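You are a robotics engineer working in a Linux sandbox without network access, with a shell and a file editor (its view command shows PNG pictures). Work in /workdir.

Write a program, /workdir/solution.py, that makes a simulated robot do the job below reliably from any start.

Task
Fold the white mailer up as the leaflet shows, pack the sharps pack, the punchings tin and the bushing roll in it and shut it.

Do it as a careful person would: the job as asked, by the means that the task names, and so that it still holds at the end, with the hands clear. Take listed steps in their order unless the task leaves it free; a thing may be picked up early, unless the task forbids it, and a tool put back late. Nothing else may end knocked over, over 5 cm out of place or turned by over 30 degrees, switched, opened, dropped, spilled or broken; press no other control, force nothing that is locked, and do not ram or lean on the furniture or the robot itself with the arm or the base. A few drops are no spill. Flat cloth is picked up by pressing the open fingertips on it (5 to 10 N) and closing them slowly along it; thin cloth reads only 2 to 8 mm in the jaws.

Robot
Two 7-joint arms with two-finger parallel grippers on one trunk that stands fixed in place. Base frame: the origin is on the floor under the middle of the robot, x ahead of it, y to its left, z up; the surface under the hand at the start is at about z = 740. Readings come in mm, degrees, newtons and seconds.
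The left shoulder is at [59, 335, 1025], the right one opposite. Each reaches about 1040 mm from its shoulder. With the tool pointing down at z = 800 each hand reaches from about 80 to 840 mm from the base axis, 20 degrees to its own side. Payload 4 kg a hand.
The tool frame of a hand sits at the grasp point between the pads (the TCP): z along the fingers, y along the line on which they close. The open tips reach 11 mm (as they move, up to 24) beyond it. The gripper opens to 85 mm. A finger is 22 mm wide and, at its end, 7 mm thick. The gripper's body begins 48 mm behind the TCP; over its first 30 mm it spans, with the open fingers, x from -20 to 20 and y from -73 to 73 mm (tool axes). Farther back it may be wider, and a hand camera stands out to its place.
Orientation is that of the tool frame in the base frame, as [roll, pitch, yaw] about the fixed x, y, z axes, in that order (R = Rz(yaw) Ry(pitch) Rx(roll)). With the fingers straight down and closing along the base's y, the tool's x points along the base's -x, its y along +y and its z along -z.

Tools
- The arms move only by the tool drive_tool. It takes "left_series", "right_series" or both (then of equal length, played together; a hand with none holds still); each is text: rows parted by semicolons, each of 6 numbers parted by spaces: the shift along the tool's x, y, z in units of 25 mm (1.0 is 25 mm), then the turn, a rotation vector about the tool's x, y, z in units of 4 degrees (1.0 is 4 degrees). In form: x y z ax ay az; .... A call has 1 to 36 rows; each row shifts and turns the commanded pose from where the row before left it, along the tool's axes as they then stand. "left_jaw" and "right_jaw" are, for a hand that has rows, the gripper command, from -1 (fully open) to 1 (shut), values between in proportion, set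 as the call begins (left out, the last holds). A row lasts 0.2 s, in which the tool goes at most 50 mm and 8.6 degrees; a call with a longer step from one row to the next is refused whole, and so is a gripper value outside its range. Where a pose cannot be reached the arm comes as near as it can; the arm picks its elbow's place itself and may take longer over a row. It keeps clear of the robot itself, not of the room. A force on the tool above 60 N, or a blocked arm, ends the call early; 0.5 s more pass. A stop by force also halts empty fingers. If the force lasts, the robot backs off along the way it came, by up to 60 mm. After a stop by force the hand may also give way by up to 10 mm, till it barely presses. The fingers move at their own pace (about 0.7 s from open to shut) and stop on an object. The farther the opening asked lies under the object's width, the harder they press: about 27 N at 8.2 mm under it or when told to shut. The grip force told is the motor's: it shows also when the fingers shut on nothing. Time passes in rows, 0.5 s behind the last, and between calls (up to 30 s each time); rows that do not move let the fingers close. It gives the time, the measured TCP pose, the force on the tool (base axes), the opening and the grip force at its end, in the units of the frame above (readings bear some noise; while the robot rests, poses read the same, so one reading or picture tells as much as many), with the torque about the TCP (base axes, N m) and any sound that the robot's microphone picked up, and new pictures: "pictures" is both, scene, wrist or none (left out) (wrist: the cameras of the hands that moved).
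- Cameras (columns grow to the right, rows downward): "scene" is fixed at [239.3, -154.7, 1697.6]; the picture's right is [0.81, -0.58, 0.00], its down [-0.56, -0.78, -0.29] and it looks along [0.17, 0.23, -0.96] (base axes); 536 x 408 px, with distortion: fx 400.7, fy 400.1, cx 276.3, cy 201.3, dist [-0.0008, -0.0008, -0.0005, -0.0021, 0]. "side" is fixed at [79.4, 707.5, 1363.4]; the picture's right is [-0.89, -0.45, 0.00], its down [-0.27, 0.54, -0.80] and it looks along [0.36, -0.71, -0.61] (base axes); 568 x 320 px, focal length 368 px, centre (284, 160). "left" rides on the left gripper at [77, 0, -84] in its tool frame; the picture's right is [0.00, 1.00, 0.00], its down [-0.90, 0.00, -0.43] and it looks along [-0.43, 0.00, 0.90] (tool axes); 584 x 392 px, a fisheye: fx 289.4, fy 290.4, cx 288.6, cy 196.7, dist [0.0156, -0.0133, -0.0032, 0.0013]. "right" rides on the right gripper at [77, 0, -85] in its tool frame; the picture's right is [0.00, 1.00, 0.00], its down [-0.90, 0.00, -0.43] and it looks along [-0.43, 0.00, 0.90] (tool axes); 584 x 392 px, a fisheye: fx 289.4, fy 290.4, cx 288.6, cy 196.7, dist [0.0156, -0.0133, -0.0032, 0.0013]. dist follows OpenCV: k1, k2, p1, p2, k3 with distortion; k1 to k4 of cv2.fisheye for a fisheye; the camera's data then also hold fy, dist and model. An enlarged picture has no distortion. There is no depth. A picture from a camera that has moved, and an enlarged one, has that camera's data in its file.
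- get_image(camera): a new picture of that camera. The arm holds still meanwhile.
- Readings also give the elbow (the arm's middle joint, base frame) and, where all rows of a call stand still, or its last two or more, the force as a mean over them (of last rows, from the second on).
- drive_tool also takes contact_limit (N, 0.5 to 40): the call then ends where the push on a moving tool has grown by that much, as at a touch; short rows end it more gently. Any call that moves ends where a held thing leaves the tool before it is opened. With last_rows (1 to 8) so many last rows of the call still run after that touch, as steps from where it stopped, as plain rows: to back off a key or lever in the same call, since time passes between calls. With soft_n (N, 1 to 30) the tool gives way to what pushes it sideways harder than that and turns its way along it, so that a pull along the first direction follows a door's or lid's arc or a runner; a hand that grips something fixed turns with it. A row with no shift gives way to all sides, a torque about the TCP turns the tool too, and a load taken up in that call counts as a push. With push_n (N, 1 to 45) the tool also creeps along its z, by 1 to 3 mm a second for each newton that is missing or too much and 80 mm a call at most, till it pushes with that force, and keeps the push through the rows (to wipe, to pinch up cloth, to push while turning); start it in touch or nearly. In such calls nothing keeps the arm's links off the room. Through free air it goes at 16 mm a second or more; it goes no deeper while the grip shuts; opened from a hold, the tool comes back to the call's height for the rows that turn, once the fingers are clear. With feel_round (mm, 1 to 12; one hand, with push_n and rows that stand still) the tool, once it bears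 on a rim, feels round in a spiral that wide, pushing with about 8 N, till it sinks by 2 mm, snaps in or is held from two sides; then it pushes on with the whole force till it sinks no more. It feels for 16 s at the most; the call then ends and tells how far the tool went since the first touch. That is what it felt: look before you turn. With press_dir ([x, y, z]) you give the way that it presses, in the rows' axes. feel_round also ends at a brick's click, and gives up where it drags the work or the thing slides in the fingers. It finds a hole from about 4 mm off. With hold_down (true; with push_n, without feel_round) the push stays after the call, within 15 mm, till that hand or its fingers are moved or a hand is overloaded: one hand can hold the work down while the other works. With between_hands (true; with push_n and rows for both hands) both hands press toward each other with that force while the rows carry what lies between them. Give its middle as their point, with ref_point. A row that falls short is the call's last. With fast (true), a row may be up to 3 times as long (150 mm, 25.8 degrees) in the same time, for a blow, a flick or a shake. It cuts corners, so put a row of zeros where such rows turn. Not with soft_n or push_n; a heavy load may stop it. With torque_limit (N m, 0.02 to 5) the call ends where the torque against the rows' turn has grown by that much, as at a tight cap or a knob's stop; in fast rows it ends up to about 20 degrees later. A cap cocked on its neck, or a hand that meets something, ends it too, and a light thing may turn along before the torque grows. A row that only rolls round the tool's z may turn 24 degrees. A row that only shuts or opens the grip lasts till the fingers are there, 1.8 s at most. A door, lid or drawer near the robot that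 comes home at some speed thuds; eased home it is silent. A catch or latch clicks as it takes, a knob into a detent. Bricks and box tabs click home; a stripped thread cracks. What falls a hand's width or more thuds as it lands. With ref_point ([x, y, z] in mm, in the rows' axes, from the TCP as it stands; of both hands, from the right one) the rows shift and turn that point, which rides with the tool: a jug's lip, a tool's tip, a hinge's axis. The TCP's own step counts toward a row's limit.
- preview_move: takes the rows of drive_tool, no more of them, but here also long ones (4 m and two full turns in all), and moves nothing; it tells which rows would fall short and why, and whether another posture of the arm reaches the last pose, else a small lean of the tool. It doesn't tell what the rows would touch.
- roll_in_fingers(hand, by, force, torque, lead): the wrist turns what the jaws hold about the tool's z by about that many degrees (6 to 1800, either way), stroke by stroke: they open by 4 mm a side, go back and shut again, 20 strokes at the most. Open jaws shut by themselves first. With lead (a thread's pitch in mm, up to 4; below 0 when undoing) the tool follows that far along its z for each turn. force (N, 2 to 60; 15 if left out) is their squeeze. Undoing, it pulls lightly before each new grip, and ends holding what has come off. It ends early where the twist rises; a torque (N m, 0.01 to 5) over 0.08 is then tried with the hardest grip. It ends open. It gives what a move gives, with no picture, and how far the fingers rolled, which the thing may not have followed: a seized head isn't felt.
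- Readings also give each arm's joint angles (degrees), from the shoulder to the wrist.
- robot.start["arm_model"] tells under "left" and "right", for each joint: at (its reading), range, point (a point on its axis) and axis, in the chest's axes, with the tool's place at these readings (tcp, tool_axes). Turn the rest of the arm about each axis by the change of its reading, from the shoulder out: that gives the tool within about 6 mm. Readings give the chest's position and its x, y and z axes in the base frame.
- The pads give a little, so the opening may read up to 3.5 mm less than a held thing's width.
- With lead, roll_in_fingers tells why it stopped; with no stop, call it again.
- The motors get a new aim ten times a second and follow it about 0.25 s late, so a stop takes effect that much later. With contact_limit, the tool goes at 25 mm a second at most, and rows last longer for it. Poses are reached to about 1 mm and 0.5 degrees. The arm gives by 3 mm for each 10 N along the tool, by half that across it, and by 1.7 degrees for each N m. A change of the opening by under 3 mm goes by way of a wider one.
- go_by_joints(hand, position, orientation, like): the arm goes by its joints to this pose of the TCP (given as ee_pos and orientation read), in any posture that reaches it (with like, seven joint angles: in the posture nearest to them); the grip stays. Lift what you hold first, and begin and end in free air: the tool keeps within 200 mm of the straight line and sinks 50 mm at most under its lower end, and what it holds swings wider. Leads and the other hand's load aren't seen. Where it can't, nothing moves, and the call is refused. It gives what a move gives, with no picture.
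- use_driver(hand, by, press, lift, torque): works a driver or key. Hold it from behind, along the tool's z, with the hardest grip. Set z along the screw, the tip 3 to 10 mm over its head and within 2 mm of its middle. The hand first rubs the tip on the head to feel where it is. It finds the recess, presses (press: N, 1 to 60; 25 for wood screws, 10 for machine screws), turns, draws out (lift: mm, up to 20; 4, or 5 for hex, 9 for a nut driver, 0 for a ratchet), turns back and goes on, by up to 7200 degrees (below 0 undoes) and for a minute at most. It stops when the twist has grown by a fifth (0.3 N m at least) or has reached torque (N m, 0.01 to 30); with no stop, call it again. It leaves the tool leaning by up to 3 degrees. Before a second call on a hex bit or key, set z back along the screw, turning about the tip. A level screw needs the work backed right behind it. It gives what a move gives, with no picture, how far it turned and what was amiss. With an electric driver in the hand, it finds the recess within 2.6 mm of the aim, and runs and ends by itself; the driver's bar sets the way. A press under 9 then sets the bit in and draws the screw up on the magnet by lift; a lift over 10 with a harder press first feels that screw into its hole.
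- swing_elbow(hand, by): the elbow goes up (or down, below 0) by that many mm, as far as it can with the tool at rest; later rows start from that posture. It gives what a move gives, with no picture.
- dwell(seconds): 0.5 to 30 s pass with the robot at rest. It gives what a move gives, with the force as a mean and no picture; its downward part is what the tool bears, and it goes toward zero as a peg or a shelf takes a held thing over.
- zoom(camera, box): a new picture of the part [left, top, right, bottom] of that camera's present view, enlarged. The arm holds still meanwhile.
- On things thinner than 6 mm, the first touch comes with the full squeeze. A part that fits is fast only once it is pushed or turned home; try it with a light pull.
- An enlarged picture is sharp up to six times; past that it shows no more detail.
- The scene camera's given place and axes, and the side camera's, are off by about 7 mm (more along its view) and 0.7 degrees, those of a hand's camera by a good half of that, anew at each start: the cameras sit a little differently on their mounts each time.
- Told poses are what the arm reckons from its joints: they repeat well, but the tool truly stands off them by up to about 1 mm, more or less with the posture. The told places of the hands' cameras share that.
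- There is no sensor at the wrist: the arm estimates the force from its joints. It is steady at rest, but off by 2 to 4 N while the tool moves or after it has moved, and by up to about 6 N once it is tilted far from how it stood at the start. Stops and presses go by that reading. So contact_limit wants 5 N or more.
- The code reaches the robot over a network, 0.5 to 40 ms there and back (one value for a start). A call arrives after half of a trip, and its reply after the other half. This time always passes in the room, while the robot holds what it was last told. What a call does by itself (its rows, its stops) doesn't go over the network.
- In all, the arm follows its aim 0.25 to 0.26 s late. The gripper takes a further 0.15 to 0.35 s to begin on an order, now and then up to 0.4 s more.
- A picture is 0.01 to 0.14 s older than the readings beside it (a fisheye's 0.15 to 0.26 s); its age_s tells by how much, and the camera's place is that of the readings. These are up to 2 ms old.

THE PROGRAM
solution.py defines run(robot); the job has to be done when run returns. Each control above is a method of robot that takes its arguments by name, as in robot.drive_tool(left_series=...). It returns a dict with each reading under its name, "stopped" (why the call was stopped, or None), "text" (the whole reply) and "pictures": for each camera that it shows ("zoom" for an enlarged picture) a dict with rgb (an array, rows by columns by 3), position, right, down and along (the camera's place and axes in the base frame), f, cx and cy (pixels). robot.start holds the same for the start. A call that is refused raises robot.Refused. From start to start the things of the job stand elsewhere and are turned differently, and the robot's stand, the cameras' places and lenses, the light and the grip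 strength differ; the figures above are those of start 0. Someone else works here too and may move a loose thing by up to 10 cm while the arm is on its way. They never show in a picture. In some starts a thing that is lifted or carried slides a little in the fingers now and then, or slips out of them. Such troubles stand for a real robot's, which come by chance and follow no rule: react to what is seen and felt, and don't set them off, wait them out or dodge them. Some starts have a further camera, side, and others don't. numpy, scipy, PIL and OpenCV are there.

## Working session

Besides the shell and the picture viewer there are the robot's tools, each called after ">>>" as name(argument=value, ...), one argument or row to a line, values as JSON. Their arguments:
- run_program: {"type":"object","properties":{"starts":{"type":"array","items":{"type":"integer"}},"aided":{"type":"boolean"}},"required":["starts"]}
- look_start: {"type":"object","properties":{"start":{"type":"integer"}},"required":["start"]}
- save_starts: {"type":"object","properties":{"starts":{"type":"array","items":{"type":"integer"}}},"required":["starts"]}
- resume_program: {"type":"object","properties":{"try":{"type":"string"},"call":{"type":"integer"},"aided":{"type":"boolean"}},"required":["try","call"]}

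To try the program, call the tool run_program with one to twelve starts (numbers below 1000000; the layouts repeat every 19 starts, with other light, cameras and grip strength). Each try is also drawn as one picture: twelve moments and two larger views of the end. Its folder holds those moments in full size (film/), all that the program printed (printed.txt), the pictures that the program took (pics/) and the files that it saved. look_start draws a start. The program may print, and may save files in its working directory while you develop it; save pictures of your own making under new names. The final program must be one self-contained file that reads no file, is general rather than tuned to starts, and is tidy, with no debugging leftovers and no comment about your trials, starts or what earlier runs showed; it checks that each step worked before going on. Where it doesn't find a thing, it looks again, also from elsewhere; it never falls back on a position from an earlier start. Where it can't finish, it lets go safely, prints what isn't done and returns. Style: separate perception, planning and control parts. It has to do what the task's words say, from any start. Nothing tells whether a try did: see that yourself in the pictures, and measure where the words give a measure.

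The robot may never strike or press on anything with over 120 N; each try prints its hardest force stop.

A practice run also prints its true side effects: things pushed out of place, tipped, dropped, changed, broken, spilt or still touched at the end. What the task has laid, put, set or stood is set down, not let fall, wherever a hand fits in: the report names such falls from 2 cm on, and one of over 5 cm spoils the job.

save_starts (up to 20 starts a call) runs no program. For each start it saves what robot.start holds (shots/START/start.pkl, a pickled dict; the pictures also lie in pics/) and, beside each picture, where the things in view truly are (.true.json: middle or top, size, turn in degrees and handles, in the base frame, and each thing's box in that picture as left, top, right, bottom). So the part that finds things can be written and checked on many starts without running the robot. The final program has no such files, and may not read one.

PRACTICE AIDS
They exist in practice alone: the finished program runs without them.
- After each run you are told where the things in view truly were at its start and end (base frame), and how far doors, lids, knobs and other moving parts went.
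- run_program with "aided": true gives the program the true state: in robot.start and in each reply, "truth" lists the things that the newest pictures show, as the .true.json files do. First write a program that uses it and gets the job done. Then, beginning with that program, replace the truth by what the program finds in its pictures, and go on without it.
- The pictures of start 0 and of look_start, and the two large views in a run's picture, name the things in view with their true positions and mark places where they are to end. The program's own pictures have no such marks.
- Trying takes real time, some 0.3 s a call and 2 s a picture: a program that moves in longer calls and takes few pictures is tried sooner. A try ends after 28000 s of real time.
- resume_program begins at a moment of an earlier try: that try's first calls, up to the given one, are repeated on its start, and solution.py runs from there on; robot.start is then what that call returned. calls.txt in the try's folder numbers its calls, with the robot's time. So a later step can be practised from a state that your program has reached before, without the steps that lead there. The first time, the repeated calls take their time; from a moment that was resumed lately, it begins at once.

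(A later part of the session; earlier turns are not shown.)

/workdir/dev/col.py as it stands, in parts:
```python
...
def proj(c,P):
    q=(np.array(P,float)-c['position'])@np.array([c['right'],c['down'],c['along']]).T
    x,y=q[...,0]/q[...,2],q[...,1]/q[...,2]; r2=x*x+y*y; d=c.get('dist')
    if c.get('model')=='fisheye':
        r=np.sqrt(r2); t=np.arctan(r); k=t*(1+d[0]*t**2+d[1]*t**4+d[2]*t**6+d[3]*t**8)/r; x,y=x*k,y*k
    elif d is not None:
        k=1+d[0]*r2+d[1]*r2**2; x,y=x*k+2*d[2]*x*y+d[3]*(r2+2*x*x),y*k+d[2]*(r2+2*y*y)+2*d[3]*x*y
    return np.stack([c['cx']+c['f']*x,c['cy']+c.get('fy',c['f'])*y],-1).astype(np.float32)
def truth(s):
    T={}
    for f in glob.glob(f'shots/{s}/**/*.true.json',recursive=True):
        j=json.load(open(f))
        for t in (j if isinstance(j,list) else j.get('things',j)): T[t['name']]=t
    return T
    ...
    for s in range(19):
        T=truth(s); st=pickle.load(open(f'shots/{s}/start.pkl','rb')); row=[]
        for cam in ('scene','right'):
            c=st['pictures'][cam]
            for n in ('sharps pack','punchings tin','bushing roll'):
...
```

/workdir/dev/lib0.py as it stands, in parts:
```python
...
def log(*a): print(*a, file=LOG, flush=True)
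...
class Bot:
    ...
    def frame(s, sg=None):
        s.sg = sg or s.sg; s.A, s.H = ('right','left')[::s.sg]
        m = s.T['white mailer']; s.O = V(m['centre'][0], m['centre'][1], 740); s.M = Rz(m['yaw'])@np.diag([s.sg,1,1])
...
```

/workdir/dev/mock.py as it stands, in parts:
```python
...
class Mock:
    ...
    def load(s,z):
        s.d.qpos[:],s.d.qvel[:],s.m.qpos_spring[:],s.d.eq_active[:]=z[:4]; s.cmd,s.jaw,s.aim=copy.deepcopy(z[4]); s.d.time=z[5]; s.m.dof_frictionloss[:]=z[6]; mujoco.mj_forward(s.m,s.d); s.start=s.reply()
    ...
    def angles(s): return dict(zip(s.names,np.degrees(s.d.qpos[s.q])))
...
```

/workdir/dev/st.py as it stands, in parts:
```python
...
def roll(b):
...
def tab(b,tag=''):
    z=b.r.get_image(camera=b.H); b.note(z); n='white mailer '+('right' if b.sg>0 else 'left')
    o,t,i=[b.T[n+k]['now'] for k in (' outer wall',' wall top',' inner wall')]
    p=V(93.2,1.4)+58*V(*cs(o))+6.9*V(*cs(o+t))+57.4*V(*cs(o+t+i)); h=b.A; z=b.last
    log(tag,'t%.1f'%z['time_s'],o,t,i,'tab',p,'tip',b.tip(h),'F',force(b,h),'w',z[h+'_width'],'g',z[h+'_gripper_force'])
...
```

View /workdir/dev/m0.png

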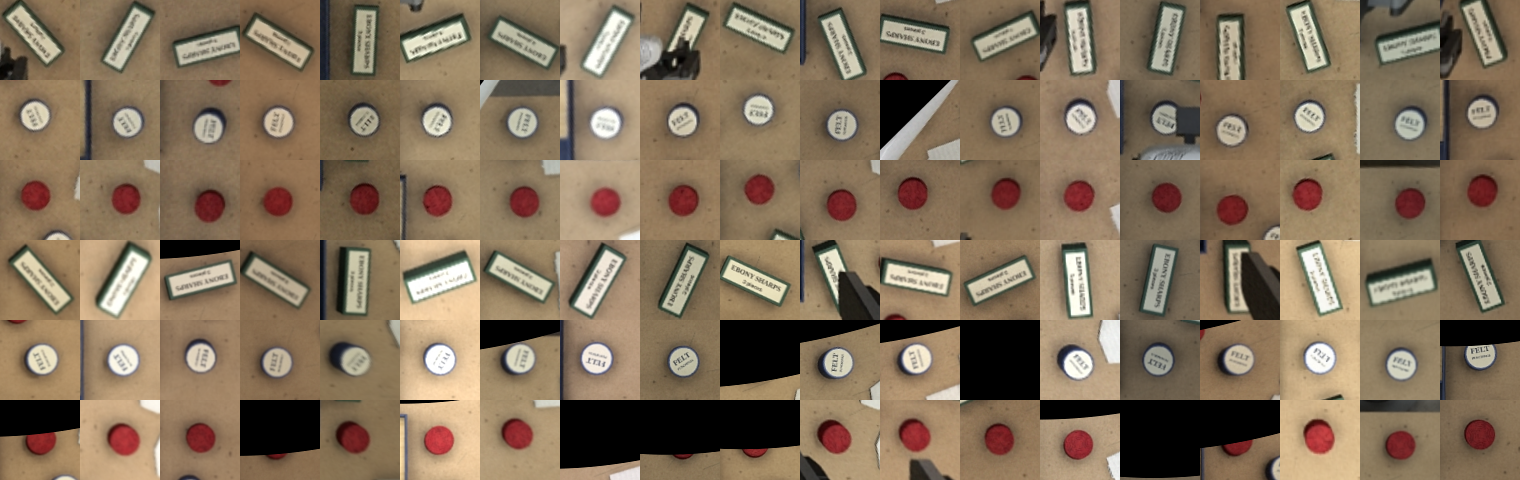

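View /workdir/dev/m1.png

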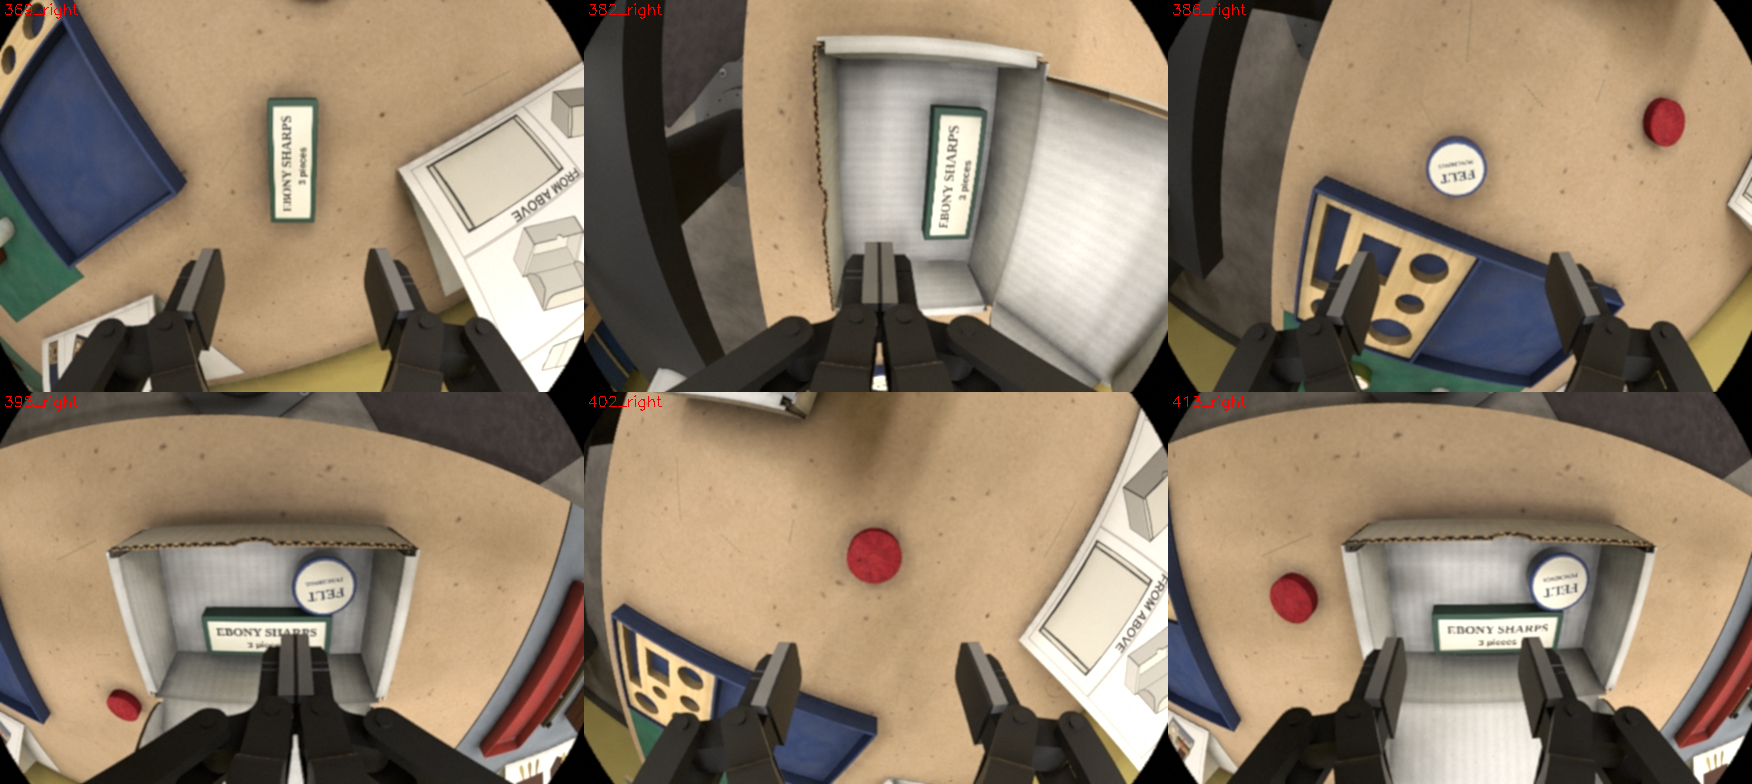

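```bash
mkdir -p /workdir/src; cd /workdir; cat > src/a_geometry.py <<'E'
"""Folds the white mailer as its leaflet shows, packs the three things in it and shuts it.

Parts: geometry (the mailer's cut), perception (pictures to poses), planning (poses to paths),
control (paths to robot calls) and the job, which takes the leaflet's steps and checks each.
Units are mm, degrees and newtons. The mailer's frame has its origin on the table under the
middle of the floor panel, X to the right, Y toward the lid and Z up.
"""
from collections import namedtuple

import cv2
import numpy as np
from scipy import ndimage
from scipy.spatial.transform import Rotation

# ---------------------------------------------------------------------------------------------
# Geometry
# ---------------------------------------------------------------------------------------------

TABLE_Z = 740.0
SIDES = {"left": -1, "right": 1}
EX, EY, EZ = np.eye(3)

HALF_CARD = 1.4                    # half the card's thickness; creases lie in its middle plane
FLOOR_X, FLOOR_Y = 93.2, 59.0      # half sizes of the floor
WALL, WALL_TOP, INNER_WALL = 58.0, 6.9, 54.3
EAR_X, WING_X, WING, LID = 90.0, 82.2, 47.8, 114.7

Panel = namedtuple("Panel", "parent hinge axis outline")
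Item = namedtuple("Item", "name colour length width height")
Spot = namedtuple("Spot", "xy yaw")

PACK = Item("sharps pack", "green", 104.0, 38.0, 17.0)
TIN = Item("punchings tin", "blue", 48.0, 48.0, 18.0)
ROLL = Item("bushing roll", "red", 44.0, 44.0, 16.0)
ITEMS = (PACK, TIN, ROLL)


def vec(*values):
    return np.array(values, float)


def cos(angle):
    return np.cos(np.radians(angle))


def sin(angle):
    return np.sin(np.radians(angle))


def heading(azimuth):
    return vec(cos(azimuth), sin(azimuth), 0)


def wrap(angle, period=360):
    return (angle + period / 2) % period - period / 2


def norm(vectors):
    return np.linalg.norm(vectors, axis=-1)


def unit(vectors):
    return vectors / np.maximum(norm(vectors), 1e-9)[..., None]


def dot(a, b):
    return np.sum(a * b, axis=-1)


def turn(rotvec):
    return Rotation.from_rotvec(np.radians(rotvec)).as_matrix()


def rotvec_of(matrix):
    return np.degrees(Rotation.from_matrix(matrix).as_rotvec())


def other(side):
    return "left" if side == "right" else "right"


def tip_depth(opening):
    """How far the fingertips reach beyond the TCP at this opening."""
    return np.sqrt(57.5 ** 2 - (opening / 2 - 5.7) ** 2) - 33.2


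def cut_panels():
    """The panels of the flat blank, parents first. Outlines are convex and run anticlockwise."""
    panels = {}

    def add(name, parent, hinge, axis, points):
        outline = cv2.convexHull(np.float32(points))[:, 0].astype(float)
        panels[name] = Panel(parent, vec(*hinge, HALF_CARD), axis, outline)

    def about_y(half):
        return half + [(-x, y) for x, y in half]

    add("floor", None, (0, 0), EX, about_y([(FLOOR_X, -FLOOR_Y), (FLOOR_X, FLOOR_Y)]))
    add("front wall", "floor", (0, -FLOOR_Y), -EX, about_y([(EAR_X, -116.8), (EAR_X, -FLOOR_Y)]))
    add("back wall", "floor", (0, FLOOR_Y), EX, about_y([(EAR_X, FLOOR_Y), (EAR_X, 117)]))
    add("lid", "back wall", (0, 117), EX, about_y([(WING_X, 117), (WING_X, 231.7)]))
    add("tuck flap", "lid", (0, 231.7), EX,
        about_y([(77, 231.7), (77, 261), (75.3, 269.3), (70.6, 276.4), (63.5, 281.1), (55, 282.8)]))
    ear = [(EAR_X, 62.4), (140.3, 62.4), (144, 66), (144, 99.1), (119, 112.6), (EAR_X, 114.7)]
    wing = [(WING_X, 119.6), (89, 120.8), (97.5, 125.1), (106, 133.1), (116.5, 147.1),
            (130, 167.9), (130, 207.1), (WING_X, 224.3)]
    strips = [("outer wall", [(FLOOR_X, FLOOR_Y), (96.7, 60.4), (151.2, 60.4)]),
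              ("wall top", [(151.2, 56.1), (158.1, 56)]),
              ("inner wall", [(158.1, 56), (212.4, 52.9)])]
    for side, s in SIDES.items():
        for end, t in (("front", -1), ("back", 1)):
            add(f"{side} {end} ear", f"{end} wall", (s * EAR_X, 0), -s * EY,
                [(s * x, t * y) for x, y in ear])
        add(f"{side} lid wing", "lid", (s * WING_X, 0), -s * EY, [(s * x, y) for x, y in wing])
        parent = "floor"
        for strip, half in strips:
            add(f"{side} {strip}", parent, (s * half[0][0], 0), -s * EY,
                [(s * x, t * y) for x, y in half for t in (-1, 1)])
            parent = f"{side} {strip}"
    return panels


PANELS = cut_panels()


def depth_in(outline, points):
    """How far 2-D points lie inside a convex outline (below 0 outside it)."""
    along = unit(np.roll(outline, -1, axis=0) - outline)
    inward = np.column_stack([-along[:, 1], along[:, 0]])
    return (points @ inward.T - dot(outline, inward)).min(axis=-1)


def sample_rims(spacing=5.0):
    """For each panel: points along its outline, their outward directions, and which are creases."""
    rims = {}
    for name, panel in PANELS.items():
        points, outward = [], []
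        for a, b in zip(panel.outline, np.roll(panel.outline, -1, axis=0)):
            count = int(norm(b - a) / spacing)
            points += [vec(*(a + (b - a) * (i + 0.5) / count), HALF_CARD) for i in range(count)]
            outward += [np.cross(vec(*unit(b - a), 0), EZ)] * count
        points, outward = np.array(points), np.array(outward)
        beyond = (points + 0.5 * outward)[:, :2]
        crease = np.any([depth_in(p.outline, beyond) > 0 for p in PANELS.values()], axis=0)
        x, y = np.abs(points[:, 0]), points[:, 1]
        on_tab = (x > 212) & (np.abs(np.abs(y) - 31) < 14)
        in_notch = (y < -116) & (x < 14)
        plain = ~(on_tab | in_notch)
        rims[name] = points[plain], outward[plain], crease[plain]
    return rims


RIMS = sample_rims()


class Mailer(dict):
    """The mailer's state: "x", "y" and "yaw" of its frame, and each panel's fold angle."""

    def __missing__(self, panel):
        return 0.0

    def but(self, changes):
        return Mailer({**self, **changes})

    @property
    def origin(self):
        return vec(self["x"], self["y"], TABLE_Z)

    @property
    def axes(self):
        return turn(self["yaw"] * EZ)

    def to_base(self, points):
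        return np.asarray(points, float) @ self.axes.T + self.origin

    def to_local(self, points):
        return (np.asarray(points, float) - self.origin) @ self.axes

    def placements(self):
        """For each panel, the rotation and shift that take it from the flat cut to the base frame."""
        placed = {None: (self.axes, self.origin)}
        for name, panel in PANELS.items():
            rotation, shift = placed[panel.parent]
            folded = rotation @ turn(self[name] * panel.axis)
            placed[name] = folded, shift + (rotation - folded) @ panel.hinge
        del placed[None]
        return placed

    def outlines(self):
        return [np.insert(PANELS[name].outline, 2, HALF_CARD, axis=1) @ rotation.T + shift
                for name, (rotation, shift) in self.placements().items()]


def item_distance(item, spot, points):
    """Distance of 2-D points from an item's footprint (below 0 inside it)."""
    local = (points - spot.xy) @ turn(spot.yaw * EZ)[:2, :2]
    if item.length == item.width:
        return norm(local) - item.width / 2
    excess = np.abs(local) - vec(item.length, item.width) / 2
    return norm(np.maximum(excess, 0)) + np.minimum(excess.max(axis=-1), 0)


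E
cat > src/b_perception.py <<'E'
# ---------------------------------------------------------------------------------------------
# Perception
# ---------------------------------------------------------------------------------------------

Desk = namedtuple("Desk", "near far right left")
Edges = namedtuple("Edges", "panel local point tangent card_side shaded")
Fit = namedtuple("Fit", "mailer support count")

WORKSPACE = ((50, 950), (-500, 650))


def grid(x_range, y_range, step):
    """Points over the table; rows run along the base's y, columns along its x."""
    return np.stack(np.meshgrid(np.arange(*x_range, step), np.arange(*y_range, step)), axis=-1)


def ramp(values, zero, one):
    return np.clip((values - zero) / (one - zero), 0, 1)


def correlate(image, template):
    return cv2.filter2D(np.float32(image), -1, np.float32(template), borderType=cv2.BORDER_CONSTANT)


def robot_capsules(reading):
    """The arms and grippers as (end, end, radius), to tell what they hide from a camera."""
    capsules = []
    for hand, s in SIDES.items():
        axes = Rotation.from_euler("xyz", reading[f"{hand}_orientation"], degrees=True).as_matrix()
        tcp, elbow = vec(*reading[f"{hand}_ee_pos"]), vec(*reading[f"{hand}_elbow"])
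        half, tip = reading[f"{hand}_width"] / 2, tip_depth(reading[f"{hand}_width"])
        parts = [((0, 0, -85), (0, 0, -160), 40), ((0, 0, -170), (0, 0, -310), 55),
                 ((55, -30, -150), (55, 30, -150), 28), ((79, 0, -105), (79, 0, -112), 17)]
        for f in (-1, 1):
            joint = (0, f * (half + 17), tip - 52)
            parts += [((0, f * (half + 4), tip - 8), joint, 17), (joint, (0, f * 52, -70), 18)]
        capsules += [(tcp + axes @ a, tcp + axes @ b, radius) for a, b, radius in parts]
        shoulder = vec(*reading["chest position"]) + vec(59, -335 * s, 0)
        capsules += [(tcp - 310 * axes[:, 2], elbow, 55), (elbow, shoulder, 60)]
    return capsules


class View:
    """A picture with its camera. `mount` is the camera's error: a small turn and a shift."""

    def __init__(self, camera, picture, mount, reading):
        self.camera, self.mount = camera, mount
        self.lens = {key: value for key, value in picture.items() if key != "rgb"}
        self.capsules = robot_capsules(reading)
        red, green, blue = np.log(np.float32(picture["rgb"]) + 6).transpose(2, 0, 1)
        tones = np.dstack([red - green, green - blue, green])
        brown = np.all((tones > (0.09, 0.17, 4.1)) & (tones < (0.36, 0.45, 5.5)), axis=-1)
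        table = np.median(tones[brown], axis=0) if brown.any() else vec(0.19, 0.28, 4.8)
        self.tones = np.float32(tones - table)   # redness, yellowness, brightness beside the table's

    def placement(self):
        axes = np.array([self.lens[key] for key in ("right", "down", "along")]).T
        return self.lens["position"] + axes @ self.mount[3:], axes @ turn(self.mount[:3])

    def project(self, points):
        centre, axes = self.placement()
        x, y, z = np.moveaxis((points - centre) @ axes, -1, 0)
        dist = self.lens.get("dist")
        if self.lens.get("model") == "fisheye":
            off_axis = np.hypot(x, y) + 1e-9
            angle = np.minimum(np.arctan2(off_axis, z), 1.5)
            scale = angle * np.polyval([*dist[::-1], 1], angle ** 2) / off_axis
            x, y = x * scale, y * scale
        else:
            x, y = (np.clip(v / np.maximum(z, 1), -1.2, 1.2) for v in (x, y))
            if dist is not None:
                k1, k2, p1, p2, k3 = dist
                r2 = x * x + y * y
                radial = np.polyval([k3, k2, k1, 1], r2)
                x, y = (x * radial + 2 * p1 * x * y + p2 * (r2 + 2 * x * x),
                        y * radial + p1 * (r2 + 2 * y * y) + 2 * p2 * x * y)
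        focal = self.lens["f"], self.lens.get("fy", self.lens["f"])
        return np.stack([x, y], axis=-1) * focal + (self.lens["cx"], self.lens["cy"])

    def sees(self, points):
        """Which points lie in the picture and not behind the robot."""
        pixels = self.project(points)
        seen = np.all((pixels > 3) & (pixels < np.array(self.tones.shape[1::-1]) - 4), axis=-1)
        centre, axes = self.placement()
        rays, reach = unit(points - centre), norm(points - centre)
        if self.lens.get("model") == "fisheye":
            seen &= rays @ axes[:, 2] > cos(59)
        for a, b, radius in self.capsules:
            start, span = a - centre, b - a
            start_along, span_along = rays @ start, rays @ span
            share = (start_along * span_along - start @ span) / (span @ span - span_along ** 2 + 1e-6)
            nearest = start + np.clip(share, 0, 1)[..., None] * span
            along = dot(nearest, rays)
            seen &= (dot(nearest, nearest) - along ** 2 > radius ** 2) | (along < 0) | (along > reach)
        return seen

    def sample(self, pixels):
        return cv2.remap(self.tones, np.float32(pixels), None, cv2.INTER_LINEAR,
                         borderMode=cv2.BORDER_REPLICATE)

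    def colours(self, xy, height=0.0):
        """How much each colour class shows at a grid of points this high over the table."""
        points = np.insert(np.float64(xy), 2, TABLE_Z + height, axis=-1)
        red, yellow, bright = np.moveaxis(self.sample(self.project(points)), -1, 0)
        warm, lit = red + yellow, ramp(bright, -1.1, -0.7)
        off_table = np.maximum(np.abs(warm), np.abs(red - yellow))
        classes = {
            "seen": 1.0,
            "table": ramp(off_table, 0.22, 0.12) * lit,
            "pale": ramp(warm, -0.10, -0.22) * ramp(bright, -0.6, -0.25) * ramp(red, -0.42, -0.32),
            "red": ramp(red, 0.3, 0.6),
            "green": ramp(red, -0.22, -0.38) * ramp(yellow, -0.40, -0.28),
            "blue": ramp(yellow, -0.36, -0.55) * ramp(red, 0.0, -0.15),
        }
        seen = self.sees(points)
        return {name: np.float32(share * seen) for name, share in classes.items()}


def distance_to_card(placed, centre, targets):
    """How far rays from the centre through the targets run before they meet a panel."""
    rays, nearest = unit(targets - centre), np.full(len(targets), np.inf)
    for name, (rotation, shift) in placed.items():
        start, local = (centre - shift) @ rotation, rays @ rotation
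        length = (HALF_CARD - start[2]) / np.where(np.abs(local[:, 2]) < 1e-6, 1e-6, local[:, 2])
        inside = depth_in(PANELS[name].outline, start[:2] + length[:, None] * local[:, :2]) > 0
        nearest = np.where(inside & (length > 0), np.minimum(nearest, length), nearest)
    return nearest


def expected_edges(view, mailer, panels=PANELS):
    """Where this view should show white card beside the table or beside a brown cut edge."""
    centre, placed, parts = view.placement()[0], mailer.placements(), []
    for name in panels:
        (points, outward, crease), (rotation, shift) = RIMS[name], placed[name]
        parts.append((np.full(len(points), list(PANELS).index(name)), points @ rotation.T + shift,
                      outward @ rotation.T, np.tile(rotation[:, 2], (len(points), 1)), crease))
    panel, middle, outward, normal, crease = (np.concatenate(part) for part in zip(*parts))
    to_camera = unit(centre - middle)
    normal = normal * np.sign(dot(normal, to_camera))[:, None]
    tangent = np.cross(normal, outward)
    across = unit(np.cross(tangent, to_camera))    # from the panel's face over its edge

    def card_at(offset):
        return np.isfinite(distance_to_card(placed, centre, middle + offset * across))

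    in_sight = view.sees(middle) & (distance_to_card(placed, centre, middle) > norm(middle - centre) - 2)
    cut_shows = ~crease & (dot(outward, to_camera) > 0.3)
    card_before, card_beyond = card_at(-4), card_at(2) | card_at(5)
    near = in_sight & card_before & (cut_shows | ~card_beyond)
    far = in_sight & cut_shows & card_at(4)
    near_point = middle + HALF_CARD * np.where(crease[:, None], across, normal)
    point = np.concatenate([near_point[near], (middle - HALF_CARD * normal)[far]])
    index = np.concatenate([np.flatnonzero(near), np.flatnonzero(far)])
    rotations, shifts = (np.array(part)[panel[index]] for part in zip(*placed.values()))
    return Edges(panel[index], np.einsum("nji,nj->ni", rotations, point - shifts), point,
                 tangent[index], np.concatenate([-across[near], across[far]]),
                 (crease & (normal[:, 2] < 0.3))[index])


def edge_contrast(view, edges, offsets):
    """How well the picture shows each edge at these offsets (mm) toward its card side."""
    pixel = view.project(edges.point)
    along = view.project(edges.point + edges.tangent) - pixel
    step = view.project(edges.point + edges.card_side) - pixel
    normal = unit(along[:, ::-1] * (1, -1))
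    step = normal * dot(step, normal)[:, None]
    line = pixel[:, None] + offsets[:, None] * step[:, None]
    gap = 1.3 * unit(step)[:, None]
    jump = np.mean([view.sample(line + shift * along[:, None] + gap)
                    - view.sample(line + shift * along[:, None] - gap)
                    for shift in (-3, -1.5, 0, 1.5, 3)], axis=0)
    brighter = np.where(edges.shaded[:, None], 0.3 * np.abs(jump[..., 2]), 0.5 * jump[..., 2])
    return brighter - jump[..., 0] - jump[..., 1], line, step


class Eyes:
    """Takes pictures and finds the mailer, the free part of the desk and the things in them."""

    MOUNT_ERROR = {"scene": (0.7, 8.0), "side": (0.7, 8.0), "left": (0.4, 4.0), "right": (0.4, 4.0)}

    def __init__(self, robot):
        self.robot = robot
        self.mounts = {camera: np.zeros(6) for camera in self.MOUNT_ERROR}
        self.cameras = [name for name in self.MOUNT_ERROR if name in robot.start["pictures"]]

    def look(self, reading, cameras=None):
        return [View(camera, self.robot.get_image(camera=camera)["pictures"][camera],
                     self.mounts[camera], reading) for camera in cameras or self.cameras]

    def fit(self, views, mailer, freedom, reaches=(6, 4, 2.5, 2), calibrate=False):
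        """Fits the mailer's edges to the views. `freedom` gives the entries of its state that may
        change, each with its likely error. With `calibrate` the cameras' mounts are fitted too."""
        keys = list(freedom)
        cameras = sorted({view.camera for view in views}) if calibrate else []
        sigma = np.concatenate([list(freedom.values())]
                               + [np.repeat(self.MOUNT_ERROR[camera], 3) for camera in cameras])
        prior = np.concatenate([[mailer[key] for key in keys], np.zeros(6 * len(cameras))])
        values = np.concatenate([prior[:len(keys)]] + [self.mounts[camera] for camera in cameras])

        def adopt(trial):
            for camera, mount in zip(cameras, trial[len(keys):].reshape(-1, 6)):
                self.mounts[camera][:] = mount
            return mailer.but(dict(zip(keys, trial)))

        def misses(trial, matches):
            rotations, shifts = (np.array(part) for part in zip(*adopt(trial).placements().values()))
            return np.concatenate([
                dot(view.project(np.einsum("nij,nj->ni", rotations[e.panel], e.local)
                                 + shifts[e.panel]) - found, gauge)
                for view, e, found, gauge, _ in matches])

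        for reach in reaches:
            matches = [match for view in views for match in self.match(view, adopt(values), reach)]
            if not matches:
                return Fit(mailer, 0.0, 0)
            clear = np.concatenate([match[-1] for match in matches])
            miss = misses(values, matches)
            slopes = np.column_stack([(misses(values + 0.01 * nudge, matches) - miss) / 0.01
                                      for nudge in np.eye(len(values))])
            change = np.zeros(len(values))
            for _ in range(5):
                weight = 0.3 * clear / (1 + ((miss + slopes @ change) / (0.7 * reach)) ** 2) ** 2
                change = np.linalg.solve((slopes.T * weight) @ slopes + np.diag(sigma ** -2.0),
                                         (prior - values) / sigma ** 2 - (slopes.T * weight) @ miss)
            values = values + change
        agree = (np.abs(misses(values, matches)) < 1.5) & (clear > 0.5)
        return Fit(adopt(values), float(agree.mean()), int(agree.sum()))

    @staticmethod
    def match(view, mailer, reach):
        """Pairs each expected edge with the clearest one within reach in the picture."""
        edges = expected_edges(view, mailer)
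        if len(edges.point):
            offsets = np.arange(-reach, reach + 0.1, 0.2)
            contrast, line, step = edge_contrast(view, edges, offsets)
            rows = np.arange(len(line))
            best = np.argmax(contrast * (1 - 0.4 * (offsets / reach) ** 2), axis=1)
            gauge = unit(step) / np.hypot(0.5, 0.5 * norm(step))[:, None]
            yield view, edges, line[rows, best], gauge, ramp(contrast[rows, best], 0.06, 0.2)

    @staticmethod
    def fold_angle(views, mailer, panel, angles):
        """The one of these angles at which the panel's edges show best, or None if at none."""
        carried = [panel]
        for name, part in PANELS.items():
            if part.parent in carried:
                carried.append(name)
        scores = np.zeros(len(angles))
        for i, angle in enumerate(angles):
            for view in views:
                edges = expected_edges(view, mailer.but({panel: angle}), carried)
                if len(edges.point):
                    contrast = edge_contrast(view, edges, vec(-1, -0.5, 0, 0.5, 1))[0].max(axis=1)
                    scores[i] += np.sum(ramp(contrast, 0.05, 0.35) - 0.25)
        return float(angles[np.argmax(scores)]) if scores.max() > 3 else None

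    @staticmethod
    def search(views, mailer, yaws, step=6.0):
        """The rough place of the mailer, folded as it is, from its white shape on the table."""
        cells, patch = grid(*WORKSPACE, step), 60
        evidence = []
        for view in views:
            colours = view.colours(cells)
            evidence.append(colours["pale"] - colours["table"])
        best = -np.inf, mailer
        for yaw in yaws:
            trial, score = mailer.but({"yaw": yaw}), 0
            for view, image in zip(views, evidence):
                centre, shape = view.placement()[0], np.zeros((2 * patch + 1,) * 2, np.uint8)
                for outline in trial.outlines():
                    stretch = (centre[2] - TABLE_Z) / np.maximum(centre[2] - outline[:, 2:], 10)
                    shadow = (centre + (outline - centre) * stretch - trial.origin)[:, :2]
                    cv2.fillConvexPoly(shape, np.int32(np.round(shadow / step + patch)), 1)
                ring = cv2.dilate(shape, np.ones((9, 9), np.uint8)) - shape
                score = score + correlate(image, shape / max(shape.sum(), 1) - ring / max(ring.sum(), 1))
            x, y = cells[np.unravel_index(np.argmax(score), score.shape)]
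            if score.max() > best[0]:
                best = score.max(), trial.but({"x": x, "y": y})
        return best[1]

    @staticmethod
    def desk(views, mailer, step=5.0):
        """The bounds of the bare table round the flat blank, up to its edges and the leaflet."""
        cells = grid(*WORKSPACE, step)
        colours = [view.colours(cells) for view in views]
        bare = sum(c["table"] for c in colours) > 0.45 * np.maximum(sum(c["seen"] for c in colours), 1)
        blank = np.any([depth_in(outline[:, :2], cells) > -15 for outline in mailer.outlines()], axis=0)
        labels = ndimage.label(ndimage.binary_opening(bare | blank, iterations=2))[0]
        free = ndimage.binary_fill_holes(labels == np.bincount(labels[blank]).argmax())
        x, y = np.where(free[..., None], cells, np.nan).transpose(2, 0, 1)
        rows, columns = free.sum(axis=1) * step > 250, free.sum(axis=0) * step > 350
        return Desk(near=np.percentile(np.nanmin(x[rows], axis=1), 60),
                    far=np.percentile(np.nanmax(x[rows], axis=1), 35),
                    right=np.percentile(np.nanmin(y[:, columns], axis=0), 60),
                    left=np.percentile(np.nanmax(y[:, columns], axis=0), 50))

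    @staticmethod
    def find(views, item, centre, span, step, floor=0.0):
        """The spot within the span round the centre where the item lies flat, and how sure that is."""
        cells = grid(*zip(centre - span, centre + span), step)
        half = step * np.ceil((item.length / 2 + 22) / step)
        patch = grid((-half, half + step / 2), (-half, half + step / 2), step)
        labelled = item is not ROLL
        colours = [view.colours(cells, floor + item.height * (0.9 if labelled else 0.6)) for view in views]
        seen = np.maximum(sum(c["seen"] for c in colours), 1)
        own, pale, table = (sum(c[name] for c in colours) / seen for name in (item.colour, "pale", "table"))
        best = None, 0.0
        for yaw in np.arange(0, 180, 2 * step) if item.length > item.width else [0.0]:
            distance = item_distance(item, Spot(np.zeros(2), yaw), patch)

            def mean(image, low, high):
                band = ramp(distance, low - step / 2, low + step / 2) * ramp(distance, high + step / 2, high - step / 2)
                return correlate(image, band / band.sum())

            face = mean(np.minimum(own + labelled * pale, 1), -99, -5)
            rim = np.maximum(mean(own, -3.5, 0), 0) ** 0.5
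            score = face * rim * (1 - mean(table, -99, 0)) * (1 - mean(own, 4 * labelled, 12))
            if score.max() > best[1]:
                best = Spot(cells[np.unravel_index(np.argmax(score), score.shape)], yaw), float(score.max())
        return best


E
cat > dev/t1.py <<'E'
import sys,pickle,time; sys.path.insert(0,'dev'); from col import truth
exec(open('src/a_geometry.py').read()+open('src/b_perception.py').read())
np.set_printoptions(precision=1,suppress=True,linewidth=200)
for s in range(19):
    st=pickle.load(open(f'shots/{s}/start.pkl','rb')); T=truth(s)
    class R:
        start=st
        def get_image(s,camera): return st
    e=Eyes(R()); t=time.time(); V=e.look(st,['scene','left','right']); m=e.search(V,Mailer(x=450,y=100),np.arange(-180,180,4.)); t1=time.time()
    f=e.fit(V,m,dict(x=20,y=20,yaw=5),(16,12,8,5,3,2,2),True); t2=time.time(); w=T['white mailer']; err=lambda m:vec(m['x'],m['y'],m['yaw'])-[*w['centre'][:2],w['yaw']]
    d=e.desk(V,f.mailer); cx,cy=T.get('care kit case',{'centre':[517,-295]})['centre'][:2]; o=[]
    for it in ITEMS:
        sp,q=e.find(V,it,vec((d.near+d.far)/2,(d.left+d.right)/2),vec(d.far-d.near+60,d.left-d.right+20)/2,2.5); o.append('%.0f/%.2f'%(norm(sp.xy-T[it.name]['centre'][:2]),q))
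    print(s,err(m),err(f.mailer),'%.2f %d'%f[1:],(np.array(d)-[cx,cx,cy,cy]).astype(int),*o,'%.1f %.1f %.1f'%(t1-t,t2-t1,time.time()-t2))
E
python dev/t1.py
```

```text
0 [ 0. -6. -1.] [-3.2 -4.4  0. ] 0.98 609 [-222  253  100  740] 7/0.46 6/0.28 4/0.87 0.8 0.4 1.1
1 [4. 9. 0.] [ 0.5 -1.1  0.2] 0.97 666 [-217  253   91  745] 3/0.46 185/0.27 2/0.88 0.9 0.4 1.1
2 [1. 0. 1.] [-1.4 -0.4 -0.2] 0.91 758 [-222  243  105  745] 0/0.50 8/0.41 3/0.86 0.8 0.4 1.1
3 [ 3. -4.  0.] [ 0.9 -4.6 -0.1] 0.97 614 [-217  263  100  740] 2/0.48 4/0.30 6/0.80 0.9 0.4 1.1
4 [1. 4. 0.] [2.4 0.3 0.3] 0.96 585 [-217  263  105  745] 1/0.53 4/0.31 1/0.82 0.8 0.4 1.1
5 [ 2. -2. -1.] [-0.2 -4.3 -0.3] 0.82 678 [-227  268   75  740] 4/0.57 214/0.47 2/0.85 0.8 0.4 1.2
6 [ 1.  1. -1.] [ 0.1 -3.3 -0.3] 0.94 734 [-217  253  105  740] 0/0.50 2/0.28 1/0.86 0.9 0.4 1.1
7 [5. 1. 1.] [ 1.4 -3.2  0.4] 0.98 617 [-217  248   66  740] 2/0.57 209/0.55 3/0.81 0.9 0.4 1.1
8 [ 2.  5. -1.] [-2.   0.3 -0. ] 0.99 595 [-227  248  105  745] 4/0.73 5/0.37 1/0.84 0.8 0.4 1.1
9 [-4. -5. -1.] [-1.5 -2.9 -0.1] 0.90 722 [-222  263  100  740] 3/0.53 4/0.29 3/0.85 0.9 0.4 1.1
10 [ 6. -4.  1.] [ 0.8 -1.2 -0.1] 0.95 732 [-217  263  105  745] 3/0.58 1/0.31 3/0.83 0.9 0.4 1.1
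11 [-4. -9.  1.] [-1.6 -4.  -0.1] 0.97 725 [-217  254  100  740] 6/0.69 3/0.42 5/0.83 0.9 0.4 1.1
12 [ 3. -2.  1.] [ 2.1 -2.6  0. ] 0.97 662 [-217  263  105  740] 2/0.50 5/0.31 2/0.86 0.9 0.4 1.1
13 [ 5. -1.  0.] [ 3.2 -2.8 -0.2] 0.92 664 [-217  268  105  740] 2/0.57 2/0.40 2/0.86 0.9 0.4 1.1
14 [-4.  9. -1.] [ 1.1 -3.1 -0. ] 0.93 634 [-217  258  100  740] 2/0.61 2/0.36 1/0.83 0.8 0.4 1.1
15 [ 3.  0. -1.] [-1.  -3.5 -0.4] 0.94 615 [-222  263  105  745] 4/0.48 3/0.27 2/0.85 0.8 0.4 1.1
16 [-1. -8.  1.] [-2.8 -4.4 -0.3] 0.98 792 [-222  248  100  740] 6/0.48 5/0.27 7/0.83 0.8 0.4 1.1
17 [6. 3. 0.] [3.9 1.5 0. ] 0.87 747 [-212  253   55  695] 6/0.61 9/0.31 5/0.87 0.8 0.4 1.1
18 [-6.  7. -2.] [-4.  -1.8 -0. ] 0.95 625 [-222  258  105  745] 6/0.57 4/0.38 3/0.86 0.9 0.4 1.1
```

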